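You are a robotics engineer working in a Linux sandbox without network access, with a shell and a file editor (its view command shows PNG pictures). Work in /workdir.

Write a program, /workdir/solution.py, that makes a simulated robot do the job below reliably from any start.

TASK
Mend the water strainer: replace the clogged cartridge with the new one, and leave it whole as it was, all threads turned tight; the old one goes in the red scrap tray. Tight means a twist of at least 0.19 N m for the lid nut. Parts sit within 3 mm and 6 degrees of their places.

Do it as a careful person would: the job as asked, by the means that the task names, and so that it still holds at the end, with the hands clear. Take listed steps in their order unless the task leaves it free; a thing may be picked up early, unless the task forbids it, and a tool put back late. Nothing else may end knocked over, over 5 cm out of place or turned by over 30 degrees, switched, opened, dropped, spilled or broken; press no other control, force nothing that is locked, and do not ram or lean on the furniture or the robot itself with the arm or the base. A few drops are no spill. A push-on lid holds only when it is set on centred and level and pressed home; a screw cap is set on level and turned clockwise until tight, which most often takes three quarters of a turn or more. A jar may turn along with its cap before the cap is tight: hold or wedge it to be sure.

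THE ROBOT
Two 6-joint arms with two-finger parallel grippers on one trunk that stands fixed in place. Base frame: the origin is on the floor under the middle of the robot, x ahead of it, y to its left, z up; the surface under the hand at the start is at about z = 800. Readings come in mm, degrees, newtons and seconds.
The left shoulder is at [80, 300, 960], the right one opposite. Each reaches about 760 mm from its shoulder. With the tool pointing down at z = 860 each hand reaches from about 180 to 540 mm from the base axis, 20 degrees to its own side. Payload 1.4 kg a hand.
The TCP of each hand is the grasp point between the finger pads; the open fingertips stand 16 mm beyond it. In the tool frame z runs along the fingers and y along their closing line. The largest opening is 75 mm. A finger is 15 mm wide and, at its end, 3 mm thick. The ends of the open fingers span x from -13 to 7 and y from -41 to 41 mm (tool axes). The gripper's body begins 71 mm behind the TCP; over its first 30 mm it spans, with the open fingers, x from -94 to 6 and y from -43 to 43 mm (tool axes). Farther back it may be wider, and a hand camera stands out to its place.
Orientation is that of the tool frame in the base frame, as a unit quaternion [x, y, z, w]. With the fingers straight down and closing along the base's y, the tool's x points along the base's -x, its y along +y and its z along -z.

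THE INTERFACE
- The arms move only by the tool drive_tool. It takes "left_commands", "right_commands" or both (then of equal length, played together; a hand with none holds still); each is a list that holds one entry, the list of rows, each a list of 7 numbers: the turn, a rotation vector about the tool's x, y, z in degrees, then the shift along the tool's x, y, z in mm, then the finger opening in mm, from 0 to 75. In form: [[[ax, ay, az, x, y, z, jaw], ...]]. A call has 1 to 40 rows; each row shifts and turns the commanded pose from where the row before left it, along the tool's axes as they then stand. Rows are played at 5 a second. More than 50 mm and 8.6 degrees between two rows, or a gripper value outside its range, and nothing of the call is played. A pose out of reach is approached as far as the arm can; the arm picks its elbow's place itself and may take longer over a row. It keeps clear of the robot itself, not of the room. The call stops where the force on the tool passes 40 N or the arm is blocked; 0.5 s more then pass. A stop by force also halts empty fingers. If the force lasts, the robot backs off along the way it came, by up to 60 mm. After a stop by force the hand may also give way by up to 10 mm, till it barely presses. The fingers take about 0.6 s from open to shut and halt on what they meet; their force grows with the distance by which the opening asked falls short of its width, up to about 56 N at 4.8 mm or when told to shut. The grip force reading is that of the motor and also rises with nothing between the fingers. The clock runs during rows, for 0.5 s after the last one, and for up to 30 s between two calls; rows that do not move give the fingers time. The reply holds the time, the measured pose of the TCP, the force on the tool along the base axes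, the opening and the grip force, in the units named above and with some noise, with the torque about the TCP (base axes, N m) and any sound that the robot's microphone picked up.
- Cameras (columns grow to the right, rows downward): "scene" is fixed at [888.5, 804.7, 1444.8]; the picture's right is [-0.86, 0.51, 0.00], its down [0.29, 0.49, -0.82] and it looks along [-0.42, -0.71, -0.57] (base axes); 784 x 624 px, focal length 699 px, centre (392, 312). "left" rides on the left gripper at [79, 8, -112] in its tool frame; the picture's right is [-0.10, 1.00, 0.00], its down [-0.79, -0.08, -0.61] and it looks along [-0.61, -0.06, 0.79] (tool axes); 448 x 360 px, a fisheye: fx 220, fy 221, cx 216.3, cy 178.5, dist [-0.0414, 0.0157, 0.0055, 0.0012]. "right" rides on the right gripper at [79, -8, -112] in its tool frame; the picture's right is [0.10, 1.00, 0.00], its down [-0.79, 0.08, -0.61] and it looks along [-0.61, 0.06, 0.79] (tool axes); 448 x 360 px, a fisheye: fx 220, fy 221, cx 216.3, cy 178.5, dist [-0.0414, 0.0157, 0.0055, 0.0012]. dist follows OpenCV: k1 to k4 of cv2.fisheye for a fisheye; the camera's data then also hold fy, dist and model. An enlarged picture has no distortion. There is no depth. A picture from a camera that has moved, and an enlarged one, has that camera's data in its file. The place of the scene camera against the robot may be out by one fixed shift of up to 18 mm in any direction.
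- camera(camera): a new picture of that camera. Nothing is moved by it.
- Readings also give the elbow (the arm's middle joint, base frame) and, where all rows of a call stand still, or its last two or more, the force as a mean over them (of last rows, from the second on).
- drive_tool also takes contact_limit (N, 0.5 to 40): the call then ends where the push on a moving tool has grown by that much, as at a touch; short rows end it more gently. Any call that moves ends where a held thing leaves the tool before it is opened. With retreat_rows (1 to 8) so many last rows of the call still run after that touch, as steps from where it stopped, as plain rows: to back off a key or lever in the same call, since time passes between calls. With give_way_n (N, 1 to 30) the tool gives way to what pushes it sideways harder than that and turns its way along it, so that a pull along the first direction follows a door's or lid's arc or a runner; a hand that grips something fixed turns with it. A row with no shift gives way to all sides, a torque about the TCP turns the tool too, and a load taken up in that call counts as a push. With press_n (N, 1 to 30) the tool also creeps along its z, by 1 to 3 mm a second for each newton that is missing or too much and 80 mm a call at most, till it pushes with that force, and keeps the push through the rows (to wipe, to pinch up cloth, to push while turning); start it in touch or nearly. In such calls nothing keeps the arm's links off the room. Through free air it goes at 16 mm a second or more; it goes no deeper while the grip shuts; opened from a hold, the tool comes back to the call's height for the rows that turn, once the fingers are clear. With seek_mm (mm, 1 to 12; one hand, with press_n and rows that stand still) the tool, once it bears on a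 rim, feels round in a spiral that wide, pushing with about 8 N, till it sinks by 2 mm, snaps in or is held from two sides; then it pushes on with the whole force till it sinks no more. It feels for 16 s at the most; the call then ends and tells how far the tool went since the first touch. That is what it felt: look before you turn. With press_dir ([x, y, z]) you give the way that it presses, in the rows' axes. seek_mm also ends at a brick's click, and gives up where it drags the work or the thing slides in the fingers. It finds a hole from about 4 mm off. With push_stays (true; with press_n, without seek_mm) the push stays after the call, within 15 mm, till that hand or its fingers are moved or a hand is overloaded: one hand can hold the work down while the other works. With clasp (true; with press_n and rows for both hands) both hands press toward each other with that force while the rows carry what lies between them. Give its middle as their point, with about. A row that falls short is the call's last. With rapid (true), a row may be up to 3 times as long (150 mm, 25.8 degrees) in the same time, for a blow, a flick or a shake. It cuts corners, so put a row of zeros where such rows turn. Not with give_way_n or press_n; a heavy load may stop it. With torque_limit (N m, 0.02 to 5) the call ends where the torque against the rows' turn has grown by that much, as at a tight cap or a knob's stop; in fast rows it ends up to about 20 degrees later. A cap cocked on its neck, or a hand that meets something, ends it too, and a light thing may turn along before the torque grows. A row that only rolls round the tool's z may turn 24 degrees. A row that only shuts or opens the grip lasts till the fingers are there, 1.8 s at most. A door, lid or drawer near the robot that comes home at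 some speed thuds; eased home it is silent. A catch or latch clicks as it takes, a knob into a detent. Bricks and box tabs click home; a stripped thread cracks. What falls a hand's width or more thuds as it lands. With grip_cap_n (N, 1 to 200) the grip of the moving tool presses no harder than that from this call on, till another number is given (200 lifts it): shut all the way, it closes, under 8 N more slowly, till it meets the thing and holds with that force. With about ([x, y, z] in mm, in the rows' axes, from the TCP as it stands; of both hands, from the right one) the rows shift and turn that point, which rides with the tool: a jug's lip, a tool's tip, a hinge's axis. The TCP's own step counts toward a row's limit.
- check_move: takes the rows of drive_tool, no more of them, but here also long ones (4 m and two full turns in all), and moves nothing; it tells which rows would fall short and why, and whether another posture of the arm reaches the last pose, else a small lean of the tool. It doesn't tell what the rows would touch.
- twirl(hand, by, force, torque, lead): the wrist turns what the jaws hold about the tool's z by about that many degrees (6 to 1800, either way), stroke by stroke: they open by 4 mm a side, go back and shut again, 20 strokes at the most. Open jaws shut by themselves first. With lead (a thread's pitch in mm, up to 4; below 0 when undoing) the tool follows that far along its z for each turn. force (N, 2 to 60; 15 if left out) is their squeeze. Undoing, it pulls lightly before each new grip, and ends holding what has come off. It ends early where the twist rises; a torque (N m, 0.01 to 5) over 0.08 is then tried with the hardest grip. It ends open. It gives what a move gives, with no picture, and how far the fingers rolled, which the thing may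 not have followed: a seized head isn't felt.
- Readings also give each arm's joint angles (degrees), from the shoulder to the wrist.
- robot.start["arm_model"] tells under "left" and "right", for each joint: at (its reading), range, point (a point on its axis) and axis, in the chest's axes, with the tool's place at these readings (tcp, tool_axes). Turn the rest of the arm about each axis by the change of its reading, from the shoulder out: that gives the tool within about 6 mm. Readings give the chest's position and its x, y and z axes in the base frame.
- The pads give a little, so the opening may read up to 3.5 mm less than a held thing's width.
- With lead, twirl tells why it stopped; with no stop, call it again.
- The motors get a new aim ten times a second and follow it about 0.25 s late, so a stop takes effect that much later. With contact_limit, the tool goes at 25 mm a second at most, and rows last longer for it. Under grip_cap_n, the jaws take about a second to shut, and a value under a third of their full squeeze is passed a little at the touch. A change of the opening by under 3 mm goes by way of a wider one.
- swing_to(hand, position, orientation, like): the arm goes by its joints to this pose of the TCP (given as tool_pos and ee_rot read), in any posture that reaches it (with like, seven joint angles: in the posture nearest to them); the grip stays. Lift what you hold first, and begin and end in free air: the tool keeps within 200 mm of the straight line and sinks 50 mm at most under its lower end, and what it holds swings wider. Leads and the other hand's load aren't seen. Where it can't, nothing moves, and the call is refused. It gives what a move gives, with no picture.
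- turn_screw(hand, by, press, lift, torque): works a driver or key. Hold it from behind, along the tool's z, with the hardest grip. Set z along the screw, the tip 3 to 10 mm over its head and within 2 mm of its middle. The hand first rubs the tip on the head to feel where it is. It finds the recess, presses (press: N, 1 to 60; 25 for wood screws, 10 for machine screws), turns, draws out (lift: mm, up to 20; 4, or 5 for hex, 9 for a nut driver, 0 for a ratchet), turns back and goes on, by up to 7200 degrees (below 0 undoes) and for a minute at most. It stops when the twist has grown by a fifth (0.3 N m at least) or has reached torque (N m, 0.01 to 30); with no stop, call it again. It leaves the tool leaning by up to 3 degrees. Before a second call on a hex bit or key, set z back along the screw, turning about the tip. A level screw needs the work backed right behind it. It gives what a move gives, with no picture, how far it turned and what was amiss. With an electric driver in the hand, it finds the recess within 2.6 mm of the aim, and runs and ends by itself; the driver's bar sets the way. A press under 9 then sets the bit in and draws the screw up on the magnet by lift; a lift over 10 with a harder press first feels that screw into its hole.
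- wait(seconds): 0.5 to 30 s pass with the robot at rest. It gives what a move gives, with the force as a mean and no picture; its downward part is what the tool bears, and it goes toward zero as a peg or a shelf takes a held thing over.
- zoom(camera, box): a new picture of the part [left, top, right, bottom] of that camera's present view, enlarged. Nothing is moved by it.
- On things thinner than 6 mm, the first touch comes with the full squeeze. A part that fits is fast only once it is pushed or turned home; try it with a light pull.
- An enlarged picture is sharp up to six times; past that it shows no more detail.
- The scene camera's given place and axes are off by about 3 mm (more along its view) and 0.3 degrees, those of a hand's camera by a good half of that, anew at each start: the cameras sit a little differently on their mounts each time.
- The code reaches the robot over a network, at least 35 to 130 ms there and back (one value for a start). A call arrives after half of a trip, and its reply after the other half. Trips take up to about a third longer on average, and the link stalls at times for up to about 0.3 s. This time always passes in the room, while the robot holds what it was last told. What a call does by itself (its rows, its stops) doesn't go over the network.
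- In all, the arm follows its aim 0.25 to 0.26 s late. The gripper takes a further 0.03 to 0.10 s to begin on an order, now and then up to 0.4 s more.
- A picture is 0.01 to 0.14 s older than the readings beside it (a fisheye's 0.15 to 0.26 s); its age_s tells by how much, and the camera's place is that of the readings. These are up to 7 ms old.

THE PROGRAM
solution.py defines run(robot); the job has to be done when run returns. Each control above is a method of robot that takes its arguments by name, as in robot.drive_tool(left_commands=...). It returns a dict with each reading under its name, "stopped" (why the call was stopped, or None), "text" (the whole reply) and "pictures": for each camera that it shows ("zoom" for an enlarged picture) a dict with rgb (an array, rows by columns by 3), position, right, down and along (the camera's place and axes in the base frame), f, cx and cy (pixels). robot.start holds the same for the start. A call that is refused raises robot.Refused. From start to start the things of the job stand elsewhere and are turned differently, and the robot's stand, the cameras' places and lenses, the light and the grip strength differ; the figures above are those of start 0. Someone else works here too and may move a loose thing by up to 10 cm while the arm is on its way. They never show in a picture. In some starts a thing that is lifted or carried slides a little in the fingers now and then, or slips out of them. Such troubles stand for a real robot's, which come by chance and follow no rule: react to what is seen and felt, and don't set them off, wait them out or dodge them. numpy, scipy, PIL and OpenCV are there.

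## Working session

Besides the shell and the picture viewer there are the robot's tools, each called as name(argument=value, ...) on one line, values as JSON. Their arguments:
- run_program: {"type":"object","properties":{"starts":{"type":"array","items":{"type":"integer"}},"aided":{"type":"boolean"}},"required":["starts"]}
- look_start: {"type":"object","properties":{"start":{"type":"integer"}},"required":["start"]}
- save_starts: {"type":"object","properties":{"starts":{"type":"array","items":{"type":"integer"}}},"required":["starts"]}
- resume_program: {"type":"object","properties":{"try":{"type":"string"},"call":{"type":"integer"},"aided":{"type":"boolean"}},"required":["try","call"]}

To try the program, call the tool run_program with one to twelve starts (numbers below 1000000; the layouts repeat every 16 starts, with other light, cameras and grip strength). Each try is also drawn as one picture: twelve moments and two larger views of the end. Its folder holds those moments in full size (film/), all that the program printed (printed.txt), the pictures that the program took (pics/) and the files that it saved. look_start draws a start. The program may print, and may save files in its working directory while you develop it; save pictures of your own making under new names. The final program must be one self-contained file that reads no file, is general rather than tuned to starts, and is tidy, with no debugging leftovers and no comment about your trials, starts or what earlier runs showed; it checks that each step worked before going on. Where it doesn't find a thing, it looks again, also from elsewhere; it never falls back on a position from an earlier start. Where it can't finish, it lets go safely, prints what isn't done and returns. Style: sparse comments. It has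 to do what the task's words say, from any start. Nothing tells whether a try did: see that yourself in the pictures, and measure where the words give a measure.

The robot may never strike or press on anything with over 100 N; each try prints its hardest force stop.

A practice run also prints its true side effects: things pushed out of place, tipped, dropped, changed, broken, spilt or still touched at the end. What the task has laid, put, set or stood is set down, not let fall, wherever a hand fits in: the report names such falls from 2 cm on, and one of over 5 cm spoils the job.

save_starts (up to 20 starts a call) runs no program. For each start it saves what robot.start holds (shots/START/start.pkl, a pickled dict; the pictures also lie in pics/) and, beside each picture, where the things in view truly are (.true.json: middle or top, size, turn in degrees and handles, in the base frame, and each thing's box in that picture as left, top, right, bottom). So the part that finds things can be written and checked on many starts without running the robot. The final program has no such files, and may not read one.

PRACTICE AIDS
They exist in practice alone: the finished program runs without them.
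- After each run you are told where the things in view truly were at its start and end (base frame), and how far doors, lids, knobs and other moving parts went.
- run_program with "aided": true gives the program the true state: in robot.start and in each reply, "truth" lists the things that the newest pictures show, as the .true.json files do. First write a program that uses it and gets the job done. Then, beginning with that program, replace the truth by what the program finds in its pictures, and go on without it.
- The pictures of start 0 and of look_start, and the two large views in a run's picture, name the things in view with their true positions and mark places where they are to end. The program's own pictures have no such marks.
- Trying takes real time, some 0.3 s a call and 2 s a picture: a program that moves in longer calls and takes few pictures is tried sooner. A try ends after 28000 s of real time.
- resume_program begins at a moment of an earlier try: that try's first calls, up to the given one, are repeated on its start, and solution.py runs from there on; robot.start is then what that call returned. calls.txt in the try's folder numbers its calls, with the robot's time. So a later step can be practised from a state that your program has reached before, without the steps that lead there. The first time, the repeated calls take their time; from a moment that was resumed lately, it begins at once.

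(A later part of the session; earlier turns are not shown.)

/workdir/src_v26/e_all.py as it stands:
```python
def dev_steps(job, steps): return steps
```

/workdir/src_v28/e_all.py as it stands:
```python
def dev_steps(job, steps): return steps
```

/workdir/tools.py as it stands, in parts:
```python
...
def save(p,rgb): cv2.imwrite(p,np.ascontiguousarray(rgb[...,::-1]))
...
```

run_program(starts=[121,112,113,114,115,124,125,126,127,137,118,119])

```text
start 121: the program ran to its end; ended at 723 s after 427 calls; force stops 0; side effects: none; picture: runs/028_start121/film.png
truly, at the start (base frame, mm): strainer body middle [361.0, 25.0, 830.0], turned -29.0 degrees; new cartridge middle [479.0, -139.0, 825.0], turned 15.0 degrees; strainer lid middle [361.0, 25.0, 854.0], turned -29.0 degrees; lid nut middle [312.0, 52.0, 858.0], turned -29.0 degrees; lid nut middle [410.0, -2.0, 858.0], turned -29.0 degrees; red scrap tray top [411.0, 198.0, 804.0], turned -88.0 degrees; spares board middle [328.0, -168.0, 810.0], turned -90.0 degrees; scrap tray middle [411.0, 198.0, 815.0], turned -88.0 degrees; tool head middle [555.0, -204.0, 825.0], turned 147.0 degrees; white sample pin middle [540.0, 233.0, 831.0], turned -90.0 degrees; red sample pin middle [560.0, 219.0, 831.0], turned -90.0 degrees; yellow sample pin middle [548.0, 257.0, 831.0], turned -90.0 degrees; red sample puck middle [560.0, 240.0, 812.0], turned -90.0 degrees; blue sample pin middle [580.0, 233.0, 831.0], turned -90.0 degrees; green sample pin middle [572.0, 257.0, 831.0], turned -90.0 degrees; strainer leaflet middle [358.0, 495.0, 933.0], turned -88.0 degrees
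truly, at the end (base frame, mm): strainer body middle [361.0, 25.0, 830.0], turned -29.0 degrees; new cartridge middle [360.0, 26.0, 833.0], turned 41.0 degrees; strainer lid middle [361.0, 25.0, 854.0], turned -29.0 degrees; lid nut middle [312.0, 52.0, 858.0], turned -111.0 degrees; lid nut middle [409.0, -2.0, 858.0], turned -110.0 degrees; clogged cartridge middle [409.0, 184.0, 829.0], turned 5.0 degrees; red scrap tray top [411.0, 198.0, 804.0], turned -88.0 degrees; strainer leaflet middle [358.0, 495.0, 933.0], turned -88.0 degrees; spares board middle [328.0, -168.0, 810.0], turned -90.0 degrees; scrap tray middle [411.0, 198.0, 815.0], turned -88.0 degrees; x-ray lamp middle [513.0, -500.0, 885.0], turned -90.0 degrees; left shutter lamp middle [552.0, -423.0, 885.0], turned -90.0 degrees; right shutter lamp middle [499.0, -576.0, 885.0], turned -90.0 degrees; white sample pin middle [540.0, 233.0, 831.0], turned -90.0 degrees; yellow sample pin middle [548.0, 257.0, 831.0], turned -90.0 degrees; red sample pin middle [560.0, 219.0, 831.0], turned -90.0 degrees
truly, parts that move: right shutter button slides from 0 (shut) to 3 (open) mm: -0 at the start, -0 to -0 on the way, -0 at the end; left shutter button slides from 0 (shut) to 3 (open) mm: -0 at the start, -0 to -0 on the way, -0 at the end; scan button slides from 0 (shut) to 3 (open) mm: -0 at the start, -0 to -0 on the way, -0 at the end; voltage dial turns from 0 (shut) to 270 (open) degrees: 270 at the start, 270 to 270 on the way, 270 at the end; left mirror knob turns from -150 (shut) to 150 (open) degrees: 0 at the start, 0 to 0 on the way, 0 at the end; cold stream switch turns from 0 (shut) to 90 (open) degrees: 90 at the start, 90 to 90 on the way, 90 at the end
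A nut is down on the lid, tight at 0.34 N m.
A nut is down on the lid, tight at 0.34 N m.
The strainer is mended.

start 112: the program ran to its end; ended at 684 s after 417 calls; force stops 0; side effects: none; picture: runs/028_start112/film.png
truly, at the start (base frame, mm): strainer body middle [378.0, -104.0, 830.0], turned -77.0 degrees; new cartridge middle [478.0, -89.0, 825.0], turned 152.0 degrees; strainer lid middle [378.0, -104.0, 854.0], turned -77.0 degrees; lid nut middle [365.0, -50.0, 858.0], turned -77.0 degrees; lid nut middle [391.0, -159.0, 858.0], turned -77.0 degrees; red scrap tray top [418.0, 113.0, 804.0], turned -89.0 degrees; strainer leaflet middle [383.0, 401.0, 933.0], turned -92.0 degrees; spares board middle [395.0, -372.0, 810.0], turned -101.0 degrees; scrap tray middle [418.0, 113.0, 815.0], turned -89.0 degrees; tool head middle [555.0, -304.0, 825.0], turned 147.0 degrees; green sample pin middle [570.0, 229.0, 831.0], turned -90.0 degrees; silver sample puck middle [570.0, 250.0, 812.0], turned -90.0 degrees; yellow sample pin middle [548.0, 157.0, 831.0], turned -90.0 degrees; white sample pin middle [540.0, 133.0, 831.0], turned -90.0 degrees; yellow sample pin middle [590.0, 243.0, 831.0], turned -90.0 degrees; green sample pin middle [572.0, 157.0, 831.0], turned -90.0 degrees
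truly, at the end (base frame, mm): strainer body middle [378.0, -104.0, 830.0], turned -77.0 degrees; new cartridge middle [377.0, -105.0, 833.0], turned 156.0 degrees; strainer lid middle [378.0, -105.0, 854.0], turned -77.0 degrees; lid nut middle [365.0, -50.0, 858.0], turned -117.0 degrees; lid nut middle [391.0, -159.0, 858.0], turned -145.0 degrees; clogged cartridge middle [416.0, 105.0, 829.0], turned -40.0 degrees; red scrap tray top [418.0, 113.0, 804.0], turned -89.0 degrees; strainer leaflet middle [383.0, 401.0, 933.0], turned -92.0 degrees; spares board middle [395.0, -372.0, 810.0], turned -101.0 degrees; scrap tray middle [418.0, 113.0, 815.0], turned -89.0 degrees; tool head middle [555.0, -304.0, 825.0], turned 147.0 degrees; left shutter lamp middle [552.0, -523.0, 885.0], turned -90.0 degrees; x-ray lamp middle [513.0, -600.0, 885.0], turned -90.0 degrees; green sample pin middle [570.0, 229.0, 831.0], turned -90.0 degrees; yellow sample pin middle [548.0, 157.0, 831.0], turned -90.0 degrees; white sample pin middle [540.0, 133.0, 831.0], turned -90.0 degrees
truly, parts that move: table top drawer slides from 0 (shut) to 340 (open) mm: 0 at the start, 0 to 0 on the way, 0 at the end; right shutter button slides from 0 (shut) to 3 (open) mm: -0 at the start, -0 to -0 on the way, -0 at the end; left shutter button slides from 0 (shut) to 3 (open) mm: -0 at the start, -0 to -0 on the way, -0 at the end; scan button slides from 0 (shut) to 3 (open) mm: -0 at the start, -0 to -0 on the way, -0 at the end
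A nut is down on the lid, tight at 0.35 N m.
A nut is down on the lid, tight at 0.35 N m.
The strainer is mended.

start 113: the program ran to its end; ended at 703 s after 433 calls; force stops 0; side effects: none; picture: runs/028_start113/film.png
truly, at the start (base frame, mm): strainer body middle [436.0, -58.0, 830.0], turned -61.0 degrees; new cartridge middle [543.0, -94.0, 825.0], turned 14.0 degrees; strainer lid middle [436.0, -58.0, 854.0], turned -61.0 degrees; lid nut middle [409.0, -9.0, 858.0], turned -61.0 degrees; lid nut middle [463.0, -108.0, 858.0], turned -61.0 degrees; red scrap tray top [511.0, 146.0, 804.0], turned -94.0 degrees; strainer leaflet middle [465.0, 450.0, 933.0], turned -85.0 degrees; spares board middle [463.0, -309.0, 810.0], turned -94.0 degrees; scrap tray middle [511.0, 146.0, 815.0], turned -94.0 degrees; silver sample puck middle [670.0, 300.0, 812.0], turned -90.0 degrees; tool head middle [655.0, -254.0, 825.0], turned 147.0 degrees; red sample puck middle [660.0, 190.0, 812.0], turned -90.0 degrees; table top drawer middle [486.0, 425.0, 646.0], slid to 0.0 (shut 0.0, open 340.0)
truly, at the end (base frame, mm): strainer body middle [435.0, -58.0, 830.0], turned -61.0 degrees; new cartridge middle [436.0, -58.0, 833.0], turned 23.0 degrees; strainer lid middle [435.0, -58.0, 854.0], turned -61.0 degrees; lid nut middle [409.0, -9.0, 858.0], turned -100.0 degrees; lid nut middle [462.0, -108.0, 858.0], turned -97.0 degrees; clogged cartridge middle [510.0, 136.0, 829.0], turned -26.0 degrees; red scrap tray top [511.0, 146.0, 804.0], turned -94.0 degrees; spares board middle [463.0, -309.0, 810.0], turned -94.0 degrees; strainer leaflet middle [465.0, 450.0, 933.0], turned -85.0 degrees; scrap tray middle [511.0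, 146.0, 815.0], turned -94.0 degrees; x-ray lamp middle [613.0, -550.0, 885.0], turned -90.0 degrees; left shutter lamp middle [652.0, -473.0, 885.0], turned -90.0 degrees
truly, parts that move: table top drawer slides from 0 (shut) to 340 (open) mm: 0 at the start, 0 to 0 on the way, 0 at the end; right shutter button slides from 0 (shut) to 3 (open) mm: -0 at the start, -0 to -0 on the way, -0 at the end; left shutter button slides from 0 (shut) to 3 (open) mm: -0 at the start, -0 to -0 on the way, -0 at the end; scan button slides from 0 (shut) to 3 (open) mm: -0 at the start, -0 to -0 on the way, -0 at the end; x-ray off button slides from 0 (shut) to 3 (open) mm: -0 at the start, -0 to -0 on the way, -0 at the end; cold stream switch turns from 0 (shut) to 90 (open) degrees: 90 at the start, 90 to 90 on the way, 90 at the end; voltage dial turns from 0 (shut) to 270 (open) degrees: 270 at the start, 270 to 270 on the way, 270 at the end; left mirror knob turns from -150 (shut) to 150 (open) degrees: 0 at the start, 0 to 0 on the way, 0 at the end
A nut is down on the lid, tight at 0.34 N m.
A nut is down on the lid, tight at 0.38 N m.
The strainer is mended.

start 114: the program ran to its end; ended at 761 s after 482 calls; force stops 0; side effects: none; picture: runs/028_start114/film.png
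truly, at the start (base frame, mm): strainer body middle [441.0, -23.0, 830.0], turned -125.0 degrees; new cartridge middle [297.0, 33.0, 825.0], turned 166.0 degrees; strainer lid middle [441.0, -23.0, 854.0], turned -125.0 degrees; lid nut middle [474.0, 23.0, 858.0], turned -125.0 degrees; lid nut middle [409.0, -68.0, 858.0], turned -125.0 degrees; red scrap tray top [405.0, 155.0, 804.0], turned -90.0 degrees; scrap tray middle [405.0, 155.0, 815.0], turned -90.0 degrees; spares board middle [366.0, -258.0, 810.0], turned -73.0 degrees; white sample pin middle [540.0, 184.0, 831.0], turned -90.0 degrees; yellow sample pin middle [548.0, 207.0, 831.0], turned -90.0 degrees; strainer leaflet middle [365.0, 448.0, 933.0], turned -92.0 degrees; red sample pin middle [560.0, 169.0, 831.0], turned -90.0 degrees; red sample puck middle [560.0, 190.0, 812.0], turned -90.0 degrees; tool head middle [555.0, -254.0, 825.0], turned 147.0 degrees; green sample pin middle [572.0, 207.0, 831.0], turned -90.0 degrees; blue sample pin middle [580.0, 184.0, 831.0], turned -90.0 degrees
truly, at the end (base frame, mm): strainer body middle [441.0, -23.0, 830.0], turned -125.0 degrees; new cartridge middle [440.0, -23.0, 833.0], turned 148.0 degrees; strainer lid middle [441.0, -22.0, 854.0], turned -125.0 degrees; lid nut middle [474.0, 23.0, 858.0], turned -179.0 degrees; lid nut middle [409.0, -68.0, 858.0], turned -133.0 degrees; clogged cartridge middle [400.0, 147.0, 829.0], turned -97.0 degrees; red scrap tray top [405.0, 155.0, 804.0], turned -90.0 degrees; strainer leaflet middle [365.0, 448.0, 933.0], turned -92.0 degrees; spares board middle [366.0, -258.0, 810.0], turned -73.0 degrees; scrap tray middle [405.0, 155.0, 815.0], turned -90.0 degrees; left shutter lamp middle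 [552.0, -473.0, 885.0], turned -90.0 degrees; x-ray lamp middle [514.0, -550.0, 885.0], turned -90.0 degrees; tool head middle [555.0, -254.0, 825.0], turned 147.0 degrees; white sample pin middle [540.0, 184.0, 831.0], turned -90.0 degrees; yellow sample pin middle [548.0, 207.0, 831.0], turned -90.0 degrees; green sample pin middle [570.0, 279.0, 831.0], turned -90.0 degrees
truly, parts that move: right shutter button slides from 0 (shut) to 3 (open) mm: -0 at the start, -0 to -0 on the way, -0 at the end; left shutter button slides from 0 (shut) to 3 (open) mm: -0 at the start, -0 to -0 on the way, -0 at the end; scan button slides from 0 (shut) to 3 (open) mm: -0 at the start, -0 to -0 on the way, -0 at the end; x-ray off button slides from 0 (shut) to 3 (open) mm: -0 at the start, -0 to -0 on the way, -0 at the end
A nut is down on the lid, tight at 0.39 N m.
A nut is down on the lid, tight at 0.38 N m.
The strainer is mended.

start 115: the program ran to its end; ended at 729 s after 448 calls; force stops 0; side effects: none; picture: runs/028_start115/film.png
truly, at the start (base frame, mm): strainer body middle [450.0, -50.0, 830.0], turned -91.0 degrees; new cartridge middle [526.0, -233.0, 825.0], turned -114.0 degrees; strainer lid middle [450.0, -50.0, 854.0], turned -91.0 degrees; lid nut middle [451.0, 6.0, 858.0], turned -91.0 degrees; lid nut middle [448.0, -106.0, 858.0], turned -91.0 degrees; red scrap tray top [435.0, 131.0, 804.0], turned -89.0 degrees; strainer leaflet middle [401.0, 443.0, 933.0], turned -89.0 degrees; spares board middle [395.0, -315.0, 810.0], turned -90.0 degrees; scrap tray middle [435.0, 131.0, 815.0], turned -89.0 degrees; yellow sample pin middle [598.0, 207.0, 831.0], turned -90.0 degrees; white sample pin middle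 [590.0, 183.0, 831.0], turned -90.0 degrees; green sample pin middle [620.0, 279.0, 831.0], turned -90.0 degrees; silver sample puck middle [620.0, 300.0, 812.0], turned -90.0 degrees; green sample pin middle [622.0, 207.0, 831.0], turned -90.0 degrees; red sample pin middle [610.0, 169.0, 831.0], turned -90.0 degrees; red sample puck middle [610.0, 190.0, 812.0], turned -90.0 degrees
truly, at the end (base frame, mm): strainer body middle [450.0, -50.0, 830.0], turned -91.0 degrees; new cartridge middle [449.0, -51.0, 833.0], turned -90.0 degrees; strainer lid middle [449.0, -51.0, 854.0], turned -91.0 degrees; lid nut middle [451.0, 6.0, 858.0], turned -151.0 degrees; lid nut middle [448.0, -106.0, 858.0], turned -133.0 degrees; clogged cartridge middle [433.0, 123.0, 829.0], turned -62.0 degrees; red scrap tray top [435.0, 131.0, 804.0], turned -89.0 degrees; spares board middle [395.0, -315.0, 810.0], turned -90.0 degrees; strainer leaflet middle [401.0, 443.0, 933.0], turned -89.0 degrees; scrap tray middle [435.0, 131.0, 815.0], turned -89.0 degrees; left shutter lamp middle [602.0, -473.0, 885.0], turned -90.0 degrees; x-ray lamp middle [563.0, -550.0, 885.0], turned -90.0 degrees; white sample pin middle [590.0, 183.0, 831.0], turned -90.0 degrees; yellow sample pin middle [598.0, 207.0, 831.0], turned -90.0 degrees; tool head middle [605.0, -254.0, 825.0], turned 147.0 degrees; green sample pin middle [620.0, 279.0, 831.0], turned -90.0 degrees
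truly, parts that move: table top drawer slides from 0 (shut) to 340 (open) mm: 0 at the start, 0 to 0 on the way, 0 at the end; right shutter button slides from 0 (shut) to 3 (open) mm: -0 at the start, -0 to -0 on the way, -0 at the end; left shutter button slides from 0 (shut) to 3 (open) mm: -0 at the start, -0 to -0 on the way, -0 at the end; scan button slides from 0 (shut) to 3 (open) mm: -0 at the start, -0 to -0 on the way, -0 at the end; left mirror knob turns from -150 (shut) to 150 (open) degrees: 0 at the start, 0 to 0 on the way, 0 at the end
A nut is down on the lid, tight at 0.34 N m.
A nut is down on the lid, tight at 0.42 N m.
The strainer is mended.

start 124: the program ran to its end; ended at 752 s after 468 calls; force stops 0; side effects: none; picture: runs/028_start124/film.png
truly, at the start (base frame, mm): strainer body middle [470.0, 17.0, 830.0], turned -124.0 degrees; new cartridge middle [477.0, -264.0, 825.0], turned -174.0 degrees; strainer lid middle [470.0, 17.0, 854.0], turned -124.0 degrees; lid nut middle [501.0, 63.0, 858.0], turned -124.0 degrees; lid nut middle [438.0, -29.0, 858.0], turned -124.0 degrees; red scrap tray top [399.0, 200.0, 804.0], turned -95.0 degrees; yellow sample pin middle [548.0, 257.0, 831.0], turned -90.0 degrees; white sample pin middle [540.0, 234.0, 831.0], turned -90.0 degrees; green sample pin middle [570.0, 329.0, 831.0], turned -90.0 degrees; green sample pin middle [572.0, 257.0, 831.0], turned -90.0 degrees; red sample puck middle [560.0, 240.0, 812.0], turned -90.0 degrees; silver sample puck middle [570.0, 350.0, 812.0], turned -90.0 degrees; red sample pin middle [560.0, 219.0, 831.0], turned -90.0 degrees; yellow sample pin middle [590.0, 344.0, 831.0], turned -90.0 degrees; blue sample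 pin middle [580.0, 234.0, 831.0], turned -90.0 degrees; spares board middle [334.0, -199.0, 810.0], turned -92.0 degrees
truly, at the end (base frame, mm): strainer body middle [470.0, 17.0, 830.0], turned -124.0 degrees; new cartridge middle [469.0, 17.0, 833.0], turned -143.0 degrees; strainer lid middle [470.0, 18.0, 854.0], turned -124.0 degrees; lid nut middle [501.0, 63.0, 858.0], turned -74.0 degrees; lid nut middle [438.0, -29.0, 858.0], turned 176.0 degrees; clogged cartridge middle [395.0, 189.0, 829.0], turned -97.0 degrees; red scrap tray top [399.0, 200.0, 804.0], turned -95.0 degrees; spares board middle [334.0, -199.0, 810.0], turned -92.0 degrees; strainer leaflet middle [351.0, 498.0, 933.0], turned -94.0 degrees; scrap tray middle [399.0, 200.0, 815.0], turned -95.0 degrees; left shutter lamp middle [552.0, -423.0, 885.0], turned -90.0 degrees; x-ray lamp middle [514.0, -500.0, 885.0], turned -90.0 degrees; right shutter lamp middle [499.0, -576.0, 885.0], turned -90.0 degrees; white sample pin middle [540.0, 234.0, 831.0], turned -90.0 degrees; yellow sample pin middle [548.0, 257.0, 831.0], turned -90.0 degrees; tool head middle [555.0, -204.0, 825.0], turned 147.0 degrees
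truly, parts that move: right shutter button slides from 0 (shut) to 3 (open) mm: -0 at the start, -0 to -0 on the way, -0 at the end; left shutter button slides from 0 (shut) to 3 (open) mm: -0 at the start, -0 to -0 on the way, -0 at the end; scan button slides from 0 (shut) to 3 (open) mm: -0 at the start, -0 to -0 on the way, -0 at the end; left mirror knob turns from -150 (shut) to 150 (open) degrees: 0 at the start, 0 to 0 on the way, 0 at the end; x-ray off button slides from 0 (shut) to 3 (open) mm: -0 at the start, -0 to -0 on the way, -0 at the end
A nut is down on the lid, tight at 0.35 N m.
A nut is down on the lid, tight at 0.36 N m.
The strainer is mended.

start 125: the program ran to its end; ended at 767 s after 467 calls; force stops 0; side effects: none; picture: runs/028_start125/film.png
truly, at the start (base frame, mm): strainer body middle [472.0, 77.0, 830.0], turned -120.0 degrees; new cartridge middle [392.0, -111.0, 831.0], turned -97.0 degrees; strainer lid middle [472.0, 77.0, 854.0], turned -120.0 degrees; lid nut middle [500.0, 126.0, 858.0], turned -120.0 degrees; lid nut middle [444.0, 29.0, 858.0], turned -120.0 degrees; red scrap tray top [369.0, 265.0, 804.0], turned -104.0 degrees; spares board middle [340.0, -165.0, 810.0], turned -97.0 degrees; left shutter lamp middle [552.0, -373.0, 885.0], turned -90.0 degrees; x-ray lamp middle [514.0, -450.0, 885.0], turned -90.0 degrees; right shutter lamp middle [499.0, -526.0, 885.0], turned -90.0 degrees; tool head middle [555.0, -154.0, 825.0], turned 147.0 degrees; scrap tray middle [369.0, 265.0, 815.0], turned -104.0 degrees; left mirror knob middle [640.0, -387.0, 1039.0], turned to 0.0 degrees (shut -150.0, open 150.0); white sample pin middle [540.0, 284.0, 831.0], turned -90.0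 degrees; red sample pin middle [560.0, 269.0, 831.0], turned -90.0 degrees; yellow sample pin middle [548.0, 307.0, 831.0], turned -90.0 degrees
truly, at the end (base frame, mm): strainer body middle [472.0, 77.0, 830.0], turned -120.0 degrees; new cartridge middle [472.0, 77.0, 833.0], turned -75.0 degrees; strainer lid middle [471.0, 77.0, 854.0], turned -120.0 degrees; lid nut middle [500.0, 126.0, 858.0], turned -127.0 degrees; lid nut middle [444.0, 29.0, 858.0], turned -157.0 degrees; clogged cartridge middle [362.0, 254.0, 829.0], turned -94.0 degrees; red scrap tray top [369.0, 265.0, 804.0], turned -104.0 degrees; scrap tray middle [369.0, 265.0, 815.0], turned -104.0 degrees; spares board middle [340.0, -165.0, 810.0], turned -97.0 degrees; x-ray lamp middle [514.0, -450.0, 885.0], turned -90.0 degrees; left shutter lamp middle [552.0, -373.0, 885.0], turned -90.0 degrees; strainer leaflet middle [344.0, 570.0, 933.0], turned -91.0 degrees; right shutter lamp middle [499.0, -526.0, 885.0], turned -90.0 degrees; white sample pin middle [540.0, 284.0, 831.0], turned -90.0 degrees; yellow sample pin middle [548.0, 307.0, 831.0], turned -90.0 degrees; red sample pin middle [560.0, 269.0, 831.0], turned -90.0 degrees
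truly, parts that move: left mirror knob turns from -150 (shut) to 150 (open) degrees: 0 at the start, 0 to 0 on the way, 0 at the end; right shutter button slides from 0 (shut) to 3 (open) mm: -0 at the start, -0 to -0 on the way, -0 at the end; scan button slides from 0 (shut) to 3 (open) mm: -0 at the start, -0 to -0 on the way, -0 at the end; left shutter button slides from 0 (shut) to 3 (open) mm: -0 at the start, -0 to -0 on the way, -0 at the end; x-ray off button slides from 0 (shut) to 3 (open) mm: -0 at the start, -0 to -0 on the way, -0 at the end; voltage dial turns from 0 (shut) to 270 (open) degrees: 270 at the start, 270 to 270 on the way, 270 at the end
A nut is down on the lid, tight at 0.35 N m.
A nut is down on the lid, tight at 0.36 N m.
The strainer is mended.

start 126: the program ran to its end; ended at 685 s after 424 calls; force stops 0; side effects: none; picture: runs/028_start126/film.png
truly, at the start (base frame, mm): strainer body middle [375.0, 6.0, 830.0], turned -107.0 degrees; new cartridge middle [464.0, 20.0, 825.0], turned 3.0 degrees; strainer lid middle [375.0, 6.0, 854.0], turned -107.0 degrees; lid nut middle [392.0, 60.0, 858.0], turned -107.0 degrees; lid nut middle [359.0, -47.0, 858.0], turned -107.0 degrees; red scrap tray top [341.0, 218.0, 804.0], turned -91.0 degrees; spares board middle [383.0, -274.0, 810.0], turned -103.0 degrees; left shutter lamp middle [552.0, -423.0, 885.0], turned -90.0 degrees; tool head middle [555.0, -204.0, 825.0], turned 147.0 degrees; x-ray lamp middle [514.0, -500.0, 885.0], turned -90.0 degrees; scrap tray middle [341.0, 218.0, 815.0], turned -91.0 degrees; right shutter lamp middle [499.0, -576.0, 885.0], turned -90.0 degrees; left mirror knob middle [640.0, -437.0, 1039.0], turned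 to 0.0 degrees (shut -150.0, open 150.0); white sample pin middle [540.0, 234.0, 831.0], turned -90.0 degrees; yellow sample pin middle [548.0, 257.0, 831.0], turned -90.0 degrees; red sample pin middle [560.0, 219.0, 831.0], turned -90.0 degrees
truly, at the end (base frame, mm): strainer body middle [375.0, 6.0, 830.0], turned -107.0 degrees; new cartridge middle [375.0, 7.0, 833.0], turned -5.0 degrees; strainer lid middle [375.0, 7.0, 854.0], turned -107.0 degrees; lid nut middle [392.0, 60.0, 858.0], turned -90.0 degrees; lid nut middle [359.0, -47.0, 858.0], turned -151.0 degrees; clogged cartridge middle [333.0, 209.0, 829.0], turned -72.0 degrees; red scrap tray top [341.0, 218.0, 804.0], turned -91.0 degrees; spares board middle [383.0, -274.0, 810.0], turned -103.0 degrees; scrap tray middle [341.0, 218.0, 815.0], turned -91.0 degrees; strainer leaflet middle [371.0, 513.0, 933.0], turned -91.0 degrees; left shutter lamp middle [552.0, -423.0, 885.0], turned -90.0 degrees; x-ray lamp middle [514.0, -500.0, 885.0], turned -90.0 degrees; white sample pin middle [540.0, 234.0, 831.0], turned -90.0 degrees; right shutter lamp middle [499.0, -576.0, 885.0], turned -90.0 degrees; yellow sample pin middle [548.0, 257.0, 831.0], turned -90.0 degrees; red sample pin middle [560.0, 219.0, 831.0], turned -90.0 degrees
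truly, parts that move: left mirror knob turns from -150 (shut) to 150 (open) degrees: 0 at the start, 0 to 0 on the way, 0 at the end; right shutter button slides from 0 (shut) to 3 (open) mm: -0 at the start, -0 to -0 on the way, -0 at the end; scan button slides from 0 (shut) to 3 (open) mm: -0 at the start, -0 to -0 on the way, -0 at the end; left shutter button slides from 0 (shut) to 3 (open) mm: -0 at the start, -0 to -0 on the way, -0 at the end; voltage dial turns from 0 (shut) to 270 (open) degrees: 270 at the start, 270 to 270 on the way, 270 at the end; cold stream switch turns from 0 (shut) to 90 (open) degrees: 90 at the start, 90 to 90 on the way, 90 at the end
A nut is down on the lid, tight at 0.36 N m.
A nut is down on the lid, tight at 0.41 N m.
The strainer is mended.

start 127: the program ran to its end; ended at 711 s after 446 calls; force stops 0; side effects: none; picture: runs/028_start127/film.png
truly, at the start (base frame, mm): strainer body middle [394.0, 101.0, 830.0], turned -65.0 degrees; new cartridge middle [525.0, 29.0, 825.0], turned 172.0 degrees; strainer lid middle [394.0, 101.0, 854.0], turned -65.0 degrees; lid nut middle [371.0, 151.0, 858.0], turned -65.0 degrees; lid nut middle [418.0, 50.0, 858.0], turned -65.0 degrees; red scrap tray top [496.0, 285.0, 804.0], turned -95.0 degrees; spares board middle [423.0, -145.0, 810.0], turned -71.0 degrees; x-ray lamp middle [564.0, -400.0, 885.0], turned -90.0 degrees; left shutter lamp middle [602.0, -323.0, 885.0], turned -90.0 degrees; right shutter lamp middle [549.0, -476.0, 885.0], turned -90.0 degrees; scrap tray middle [496.0, 285.0, 815.0], turned -95.0 degrees; tool head middle [605.0, -104.0, 825.0], turned 147.0 degrees; left mirror knob middle [690.0, -337.0, 1039.0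], turned to 0.0 degrees (shut -150.0, open 150.0); white sample pin middle [590.0, 334.0, 831.0], turned -90.0 degrees; small spot lamp middle [598.0, -615.0, 943.0], turned -90.0 degrees; red sample pin middle [610.0, 319.0, 831.0], turned -90.0 degrees
truly, at the end (base frame, mm): strainer body middle [394.0, 101.0, 830.0], turned -65.0 degrees; new cartridge middle [394.0, 101.0, 833.0], turned -144.0 degrees; strainer lid middle [394.0, 101.0, 854.0], turned -65.0 degrees; lid nut middle [371.0, 151.0, 858.0], turned -120.0 degrees; lid nut middle [418.0, 50.0, 858.0], turned -91.0 degrees; clogged cartridge middle [495.0, 272.0, 829.0], turned -36.0 degrees; red scrap tray top [496.0, 285.0, 804.0], turned -95.0 degrees; spares board middle [423.0, -145.0, 810.0], turned -71.0 degrees; x-ray lamp middle [564.0, -400.0, 885.0], turned -90.0 degrees; scrap tray middle [496.0, 285.0, 815.0], turned -95.0 degrees; right shutter lamp middle [549.0, -476.0, 885.0], turned -90.0 degrees; left shutter lamp middle [602.0, -323.0, 885.0], turned -90.0 degrees; strainer leaflet middle [420.0, 594.0, 933.0], turned -89.0 degrees; white sample pin middle [590.0, 334.0, 831.0], turned -90.0 degrees; yellow sample pin middle [598.0, 357.0, 831.0], turned -90.0 degrees; red sample pin middle [610.0, 319.0, 831.0], turned -90.0 degrees
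truly, parts that move: left mirror knob turns from -150 (shut) to 150 (open) degrees: 0 at the start, 0 to 0 on the way, 0 at the end; right shutter button slides from 0 (shut) to 3 (open) mm: -0 at the start, -0 to -0 on the way, -0 at the end; scan button slides from 0 (shut) to 3 (open) mm: -0 at the start, -0 to -0 on the way, -0 at the end; left shutter button slides from 0 (shut) to 3 (open) mm: -0 at the start, -0 to -0 on the way, -0 at the end; voltage dial turns from 0 (shut) to 270 (open) degrees: 270 at the start, 270 to 270 on the way, 270 at the end; cold stream switch turns from 0 (shut) to 90 (open) degrees: 90 at the start, 90 to 90 on the way, 90 at the end
A nut is down on the lid, tight at 0.39 N m.
A nut is down on the lid, tight at 0.37 N m.
The strainer is mended.

start 137: the program ran to its end; ended at 703 s after 419 calls; force stops 0; side effects: none; picture: runs/028_start137/film.png
truly, at the start (base frame, mm): strainer body middle [361.0, 25.0, 830.0], turned -29.0 degrees; new cartridge middle [480.0, -139.0, 825.0], turned 15.0 degrees; strainer lid middle [361.0, 25.0, 854.0], turned -29.0 degrees; lid nut middle [312.0, 53.0, 858.0], turned -29.0 degrees; lid nut middle [410.0, -2.0, 858.0], turned -29.0 degrees; red scrap tray top [411.0, 198.0, 804.0], turned -88.0 degrees; spares board middle [328.0, -168.0, 810.0], turned -90.0 degrees; left shutter lamp middle [552.0, -423.0, 885.0], turned -90.0 degrees; tool head middle [555.0, -204.0, 825.0], turned 147.0 degrees; x-ray lamp middle [514.0, -500.0, 885.0], turned -90.0 degrees; scrap tray middle [411.0, 198.0, 815.0], turned -88.0 degrees; right shutter lamp middle [499.0, -576.0, 885.0], turned -90.0 degrees; left mirror knob middle [640.0, -437.0, 1039.0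], turned to 0.0 degrees (shut -150.0, open 150.0); scan button middle [688.0, -100.0, 863.0], slid to -0.0 (shut 0.0, open 3.0); white sample pin middle [540.0, 234.0, 831.0], turned -90.0 degrees; red sample pin middle [560.0, 219.0, 831.0], turned -90.0 degrees
truly, at the end (base frame, mm): strainer body middle [361.0, 25.0, 830.0], turned -29.0 degrees; new cartridge middle [360.0, 25.0, 833.0], turned 41.0 degrees; strainer lid middle [360.0, 25.0, 854.0], turned -29.0 degrees; lid nut middle [312.0, 53.0, 858.0], turned -128.0 degrees; lid nut middle [410.0, -2.0, 858.0], turned -99.0 degrees; clogged cartridge middle [409.0, 185.0, 829.0], turned 4.0 degrees; red scrap tray top [411.0, 198.0, 804.0], turned -88.0 degrees; spares board middle [328.0, -168.0, 810.0], turned -90.0 degrees; strainer leaflet middle [358.0, 495.0, 933.0], turned -88.0 degrees; scrap tray middle [411.0, 198.0, 815.0], turned -88.0 degrees; x-ray lamp middle [514.0, -500.0, 885.0], turned -90.0 degrees; left shutter lamp middle [552.0, -423.0, 885.0], turned -90.0 degrees; right shutter lamp middle [499.0, -576.0, 885.0], turned -90.0 degrees; white sample pin middle [540.0, 234.0, 831.0], turned -90.0 degrees; yellow sample pin middle [548.0, 257.0, 831.0], turned -90.0 degrees; red sample pin middle [560.0, 219.0, 831.0], turned -90.0 degrees
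truly, parts that move: left mirror knob turns from -150 (shut) to 150 (open) degrees: 0 at the start, 0 to 0 on the way, 0 at the end; scan button slides from 0 (shut) to 3 (open) mm: -0 at the start, -0 to -0 on the way, -0 at the end; right shutter button slides from 0 (shut) to 3 (open) mm: -0 at the start, -0 to -0 on the way, -0 at the end; left shutter button slides from 0 (shut) to 3 (open) mm: -0 at the start, -0 to -0 on the way, -0 at the end; voltage dial turns from 0 (shut) to 270 (open) degrees: 270 at the start, 270 to 270 on the way, 270 at the end
A nut is down on the lid, tight at 0.37 N m.
A nut is down on the lid, tight at 0.40 N m.
The strainer is mended.

start 118: the program ran to its end; ended at 735 s after 441 calls; force stops 0; side effects: none; picture: runs/028_start118/film.png
truly, at the start (base frame, mm): strainer body middle [430.0, 13.0, 830.0], turned -109.0 degrees; new cartridge middle [527.0, -182.0, 825.0], turned 171.0 degrees; strainer lid middle [430.0, 13.0, 854.0], turned -109.0 degrees; lid nut middle [448.0, 65.0, 858.0], turned -109.0 degrees; lid nut middle [411.0, -40.0, 858.0], turned -109.0 degrees; red scrap tray top [415.0, 208.0, 804.0], turned -88.0 degrees; scrap tray middle [415.0, 208.0, 815.0], turned -88.0 degrees; spares board middle [403.0, -239.0, 810.0], turned -82.0 degrees; white sample pin middle [590.0, 234.0, 831.0], turned -90.0 degrees; yellow sample pin middle [598.0, 257.0, 831.0], turned -90.0 degrees; red sample pin middle [610.0, 219.0, 831.0], turned -90.0 degrees; red sample puck middle [610.0, 240.0, 812.0], turned -90.0 degrees; left shutter lamp middle [602.0, -423.0, 885.0], turned -90.0 degrees; green sample pin middle [622.0, 257.0, 831.0], turned -90.0 degrees; blue sample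 pin middle [630.0, 234.0, 831.0], turned -90.0 degrees; tool head middle [605.0, -204.0, 825.0], turned 147.0 degrees
truly, at the end (base frame, mm): strainer body middle [430.0, 13.0, 830.0], turned -109.0 degrees; new cartridge middle [429.0, 12.0, 833.0], turned -163.0 degrees; strainer lid middle [429.0, 13.0, 854.0], turned -109.0 degrees; lid nut middle [448.0, 65.0, 858.0], turned 134.0 degrees; lid nut middle [411.0, -40.0, 858.0], turned -131.0 degrees; clogged cartridge middle [411.0, 199.0, 829.0], turned -79.0 degrees; red scrap tray top [415.0, 208.0, 804.0], turned -88.0 degrees; spares board middle [403.0, -239.0, 810.0], turned -82.0 degrees; scrap tray middle [415.0, 208.0, 815.0], turned -88.0 degrees; strainer leaflet middle [409.0, 513.0, 933.0], turned -92.0 degrees; x-ray lamp middle [564.0, -500.0, 885.0], turned -90.0 degrees; left shutter lamp middle [602.0, -423.0, 885.0], turned -90.0 degrees; white sample pin middle [590.0, 234.0, 831.0], turned -90.0 degrees; yellow sample pin middle [598.0, 257.0, 831.0], turned -90.0 degrees; right shutter lamp middle [549.0, -576.0, 885.0], turned -90.0 degrees; red sample pin middle [610.0, 219.0, 831.0], turned -90.0 degrees
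truly, parts that move: right shutter button slides from 0 (shut) to 3 (open) mm: -0 at the start, -0 to -0 on the way, -0 at the end; scan button slides from 0 (shut) to 3 (open) mm: -0 at the start, -0 to -0 on the way, -0 at the end; left shutter button slides from 0 (shut) to 3 (open) mm: -0 at the start, -0 to -0 on the way, -0 at the end; voltage dial turns from 0 (shut) to 270 (open) degrees: 270 at the start, 270 to 270 on the way, 270 at the end
A nut is down on the lid, tight at 0.36 N m.
A nut is down on the lid, tight at 0.35 N m.
The strainer is mended.

start 119: the program ran to its end; ended at 735 s after 472 calls; force stops 0; side effects: none; picture: runs/028_start119/film.png
truly, at the start (base frame, mm): strainer body middle [432.0, 11.0, 830.0], turned -70.0 degrees; new cartridge middle [456.0, -204.0, 831.0], turned -73.0 degrees; strainer lid middle [432.0, 11.0, 854.0], turned -70.0 degrees; lid nut middle [413.0, 64.0, 858.0], turned -70.0 degrees; lid nut middle [451.0, -41.0, 858.0], turned -70.0 degrees; red scrap tray top [409.0, 205.0, 804.0], turned -92.0 degrees; scrap tray middle [409.0, 205.0, 815.0], turned -92.0 degrees; strainer leaflet middle [418.0, 500.0, 933.0], turned -91.0 degrees; spares board middle [430.0, -274.0, 810.0], turned -73.0 degrees; white sample pin middle [590.0, 234.0, 831.0], turned -90.0 degrees; yellow sample pin middle [598.0, 257.0, 831.0], turned -90.0 degrees; red sample pin middle [610.0, 219.0, 831.0], turned -90.0 degrees; green sample pin middle [620.0, 329.0, 831.0], turned -90.0 degrees; red sample puck middle [610.0, 240.0, 812.0], turned -90.0 degrees; green sample pin middle [622.0, 257.0, 831.0], turned -90.0 degrees; silver sample puck middle [620.0, 350.0, 812.0], turned -90.0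 degrees
truly, at the end (base frame, mm): strainer body middle [432.0, 11.0, 830.0], turned -70.0 degrees; strainer lid middle [432.0, 11.0, 854.0], turned -70.0 degrees; lid nut middle [413.0, 64.0, 858.0], turned -109.0 degrees; lid nut middle [451.0, -41.0, 858.0], turned 178.0 degrees; clogged cartridge middle [406.0, 192.0, 829.0], turned -43.0 degrees; red scrap tray top [409.0, 205.0, 804.0], turned -92.0 degrees; spares board middle [430.0, -274.0, 810.0], turned -73.0 degrees; scrap tray middle [409.0, 205.0, 815.0], turned -92.0 degrees; strainer leaflet middle [418.0, 500.0, 933.0], turned -91.0 degrees; x-ray lamp middle [564.0, -500.0, 885.0], turned -90.0 degrees; left shutter lamp middle [602.0, -423.0, 885.0], turned -90.0 degrees; right shutter lamp middle [549.0, -576.0, 885.0], turned -90.0 degrees; tool head middle [605.0, -204.0, 825.0], turned 147.0 degrees; white sample pin middle [590.0, 234.0, 831.0], turned -90.0 degrees; yellow sample pin middle [598.0, 257.0, 831.0], turned -90.0 degrees
truly, parts that move: right shutter button slides from 0 (shut) to 3 (open) mm: -0 at the start, -0 to -0 on the way, -0 at the end; scan button slides from 0 (shut) to 3 (open) mm: -0 at the start, -0 to -0 on the way, -0 at the end; left shutter button slides from 0 (shut) to 3 (open) mm: -0 at the start, -0 to -0 on the way, -0 at the end; left mirror knob turns from -150 (shut) to 150 (open) degrees: 0 at the start, 0 to 0 on the way, 0 at the end; voltage dial turns from 0 (shut) to 270 (open) degrees: 270 at the start, 270 to 270 on the way, 270 at the end
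A nut is down on the lid, tight at 0.36 N m.
A nut is down on the lid, tight at 0.38 N m.
The strainer is mended.
```

```bash
cd /workdir; grep -H "swing_to" runs/028*/calls.txt; ls runs/028_start119/pics | wc -l; ls runs/028_start119/pics | sed -n '1,6p'; ls runs/028_start119/film; du -sh runs
```

```text
338
000_left.json
000_left.png
000_right.json
000_right.png
000_scene.json
000_scene.png
00_0s.png
01_27s.png
02_66s.png
03_90s.png
04_135s.png
05_174s.png
06_244s.png
07_309s.png
08_426s.png
09_527s.png
10_695s.png
11_735s.png
9.8G	runs
```

View /workdir/runs/028_start119/film.png

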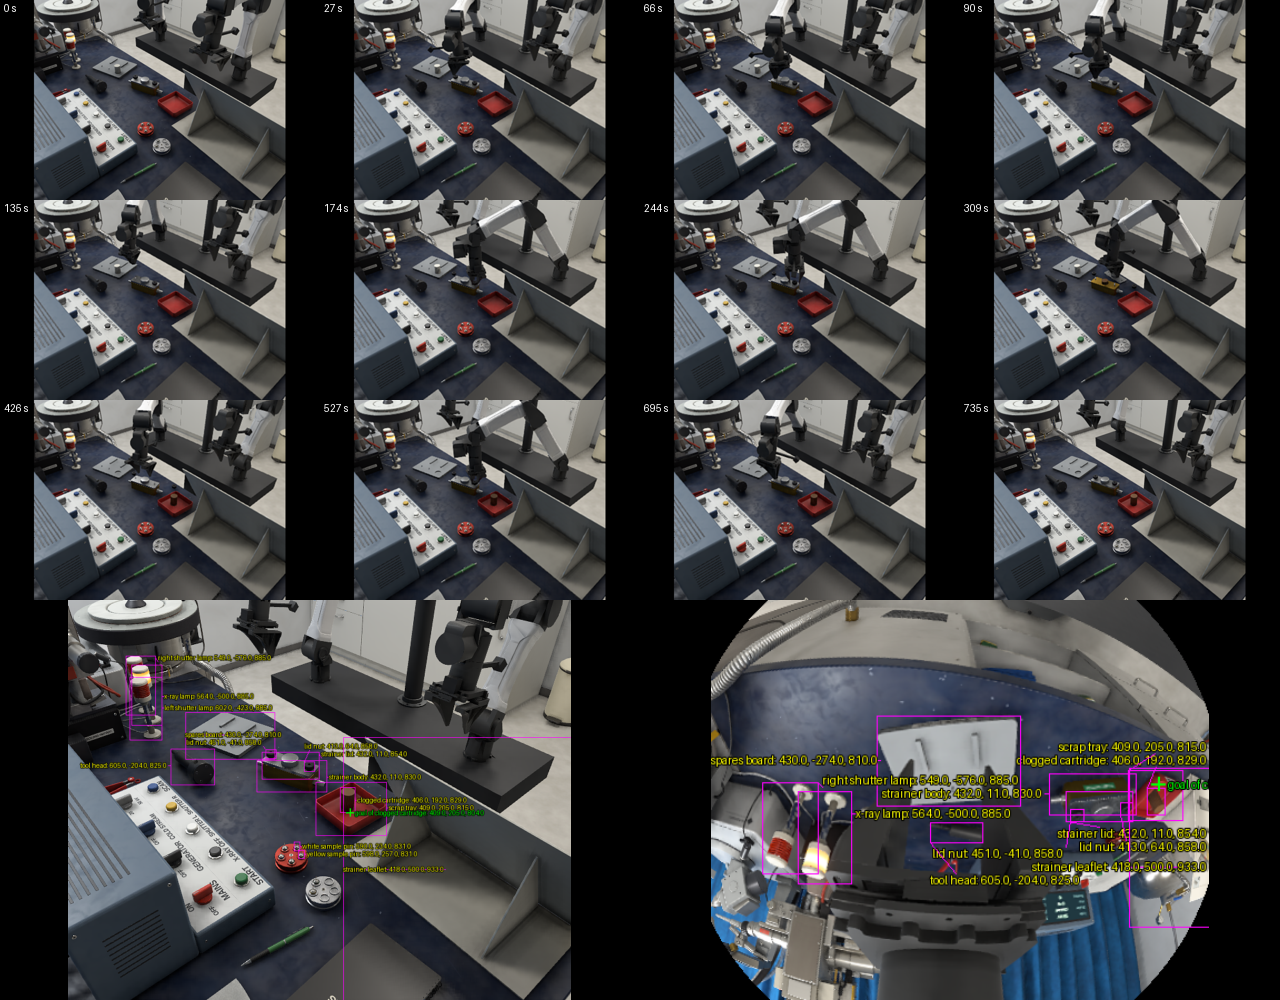

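```bash
cd /workdir; awk '$2>365 && $2<440 && ($4=="zoom"||$4=="camera"){printf "%s:%s ", $1, $2}' runs/028_start119/calls.txt; ls runs/028_start119/pics | grep png | sed -n '95,130p' | tr '\n' ' '
```

```text
223:365.1 225:366.8 227:368.6 229:370.3 231:372.0 233:373.8 236:378.2 238:380.8 242:384.4 244:387.2 245:387.4 246:388.3 248:389.9 250:392.0 252:394.1 254:395.9 258:402.0 259:402.2 261:403.9 265:409.2 267:411.0 269:412.7 271:414.5 273:416.3 276:420.4 278:422.3 282:425.9 284:427.1 285:427.2 286:428.0 287:428.8 291:435.8 292:435.9 293:436.2 294:436.3 296:438.2 286_zoom.png 288_zoom.png 290_zoom.png 292_zoom.png 296_zoom.png 297_zoom.png 300_zoom.png 304_zoom.png 306_zoom.png 308_zoom.png 310_zoom.png 312_zoom.png 315_zoom.png 317_zoom.png 322_zoom.png 324_right.png 325_zoom.png 326_zoom.png 327_zoom.png 331_zoom.png 332_left.png 333_zoom.png 334_zoom.png 336_zoom.png 338_zoom.png 340_zoom.png 342_zoom.png 347_zoom.png 348_zoom.png 350_zoom.png 352_zoom.png 354_zoom.png 357_zoom.png 362_zoom.png 364_zoom.png 366_zoom.png 
```

```bash
cd /workdir; python3 - <<'E'
import glob,re
from PIL import Image
fs=sorted(glob.glob('runs/028_start119/pics/*.png'))
n=[(int(re.match(r'\d+',f.split('/')[-1]).group()),f) for f in fs]
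print([k for k,_ in n if 230<k<330])
sel=[f for k,f in n if 262<=k<=300][:12]
im=Image.new('RGB',(4*260,3*260))
for i,f in enumerate(sel): im.paste(Image.open(f).resize((260,260)),(i%4*260,i//4*260))
im.save('v/a.png'); print([f[-12:] for f in sel])
E
```

```text
[231, 237, 241, 243, 245, 249, 250, 252, 253, 255, 258, 260, 262, 264, 266, 268, 270, 273, 275, 280, 282, 283, 284, 286, 288, 290, 292, 296, 297, 300, 304, 306, 308, 310, 312, 315, 317, 322, 324, 325, 326, 327]
['262_zoom.png', '264_zoom.png', '266_zoom.png', '268_zoom.png', '270_zoom.png', '273_zoom.png', '275_zoom.png', '280_zoom.png', '282_zoom.png', '83_right.png', '284_zoom.png', '286_zoom.png']
```

View /workdir/v/a.png

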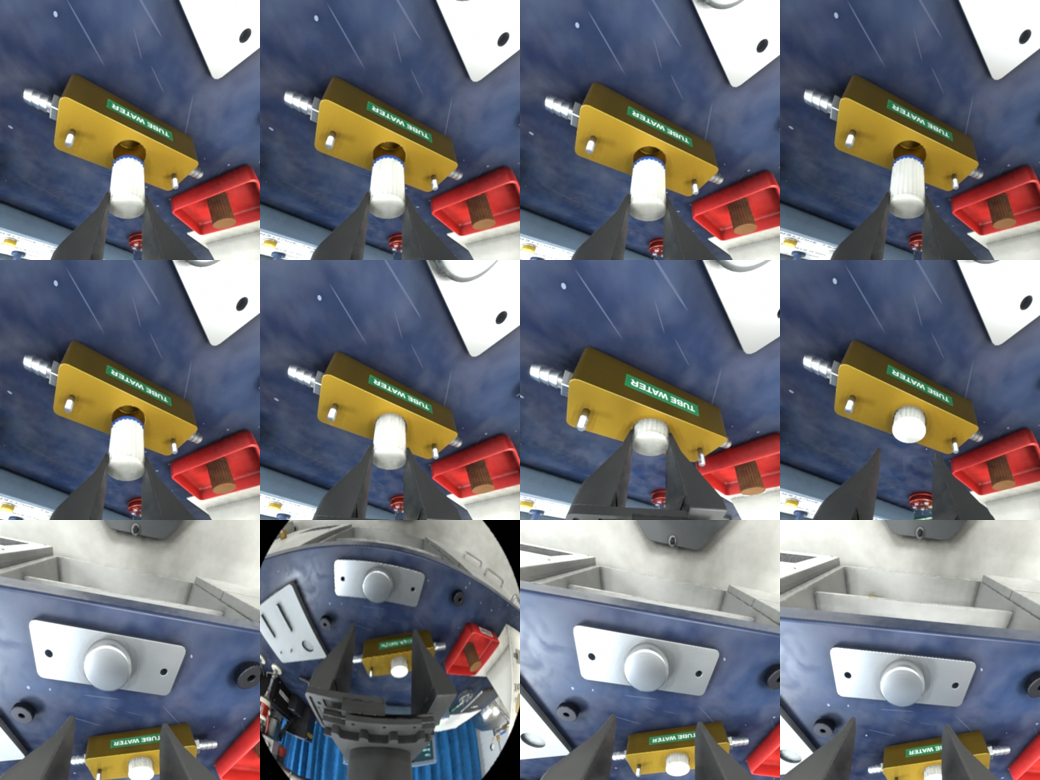

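```bash
cd /workdir; cp solution.py final_v28.py; ./mk.sh d_job.py e_all.py
```

```text
(no output)
```

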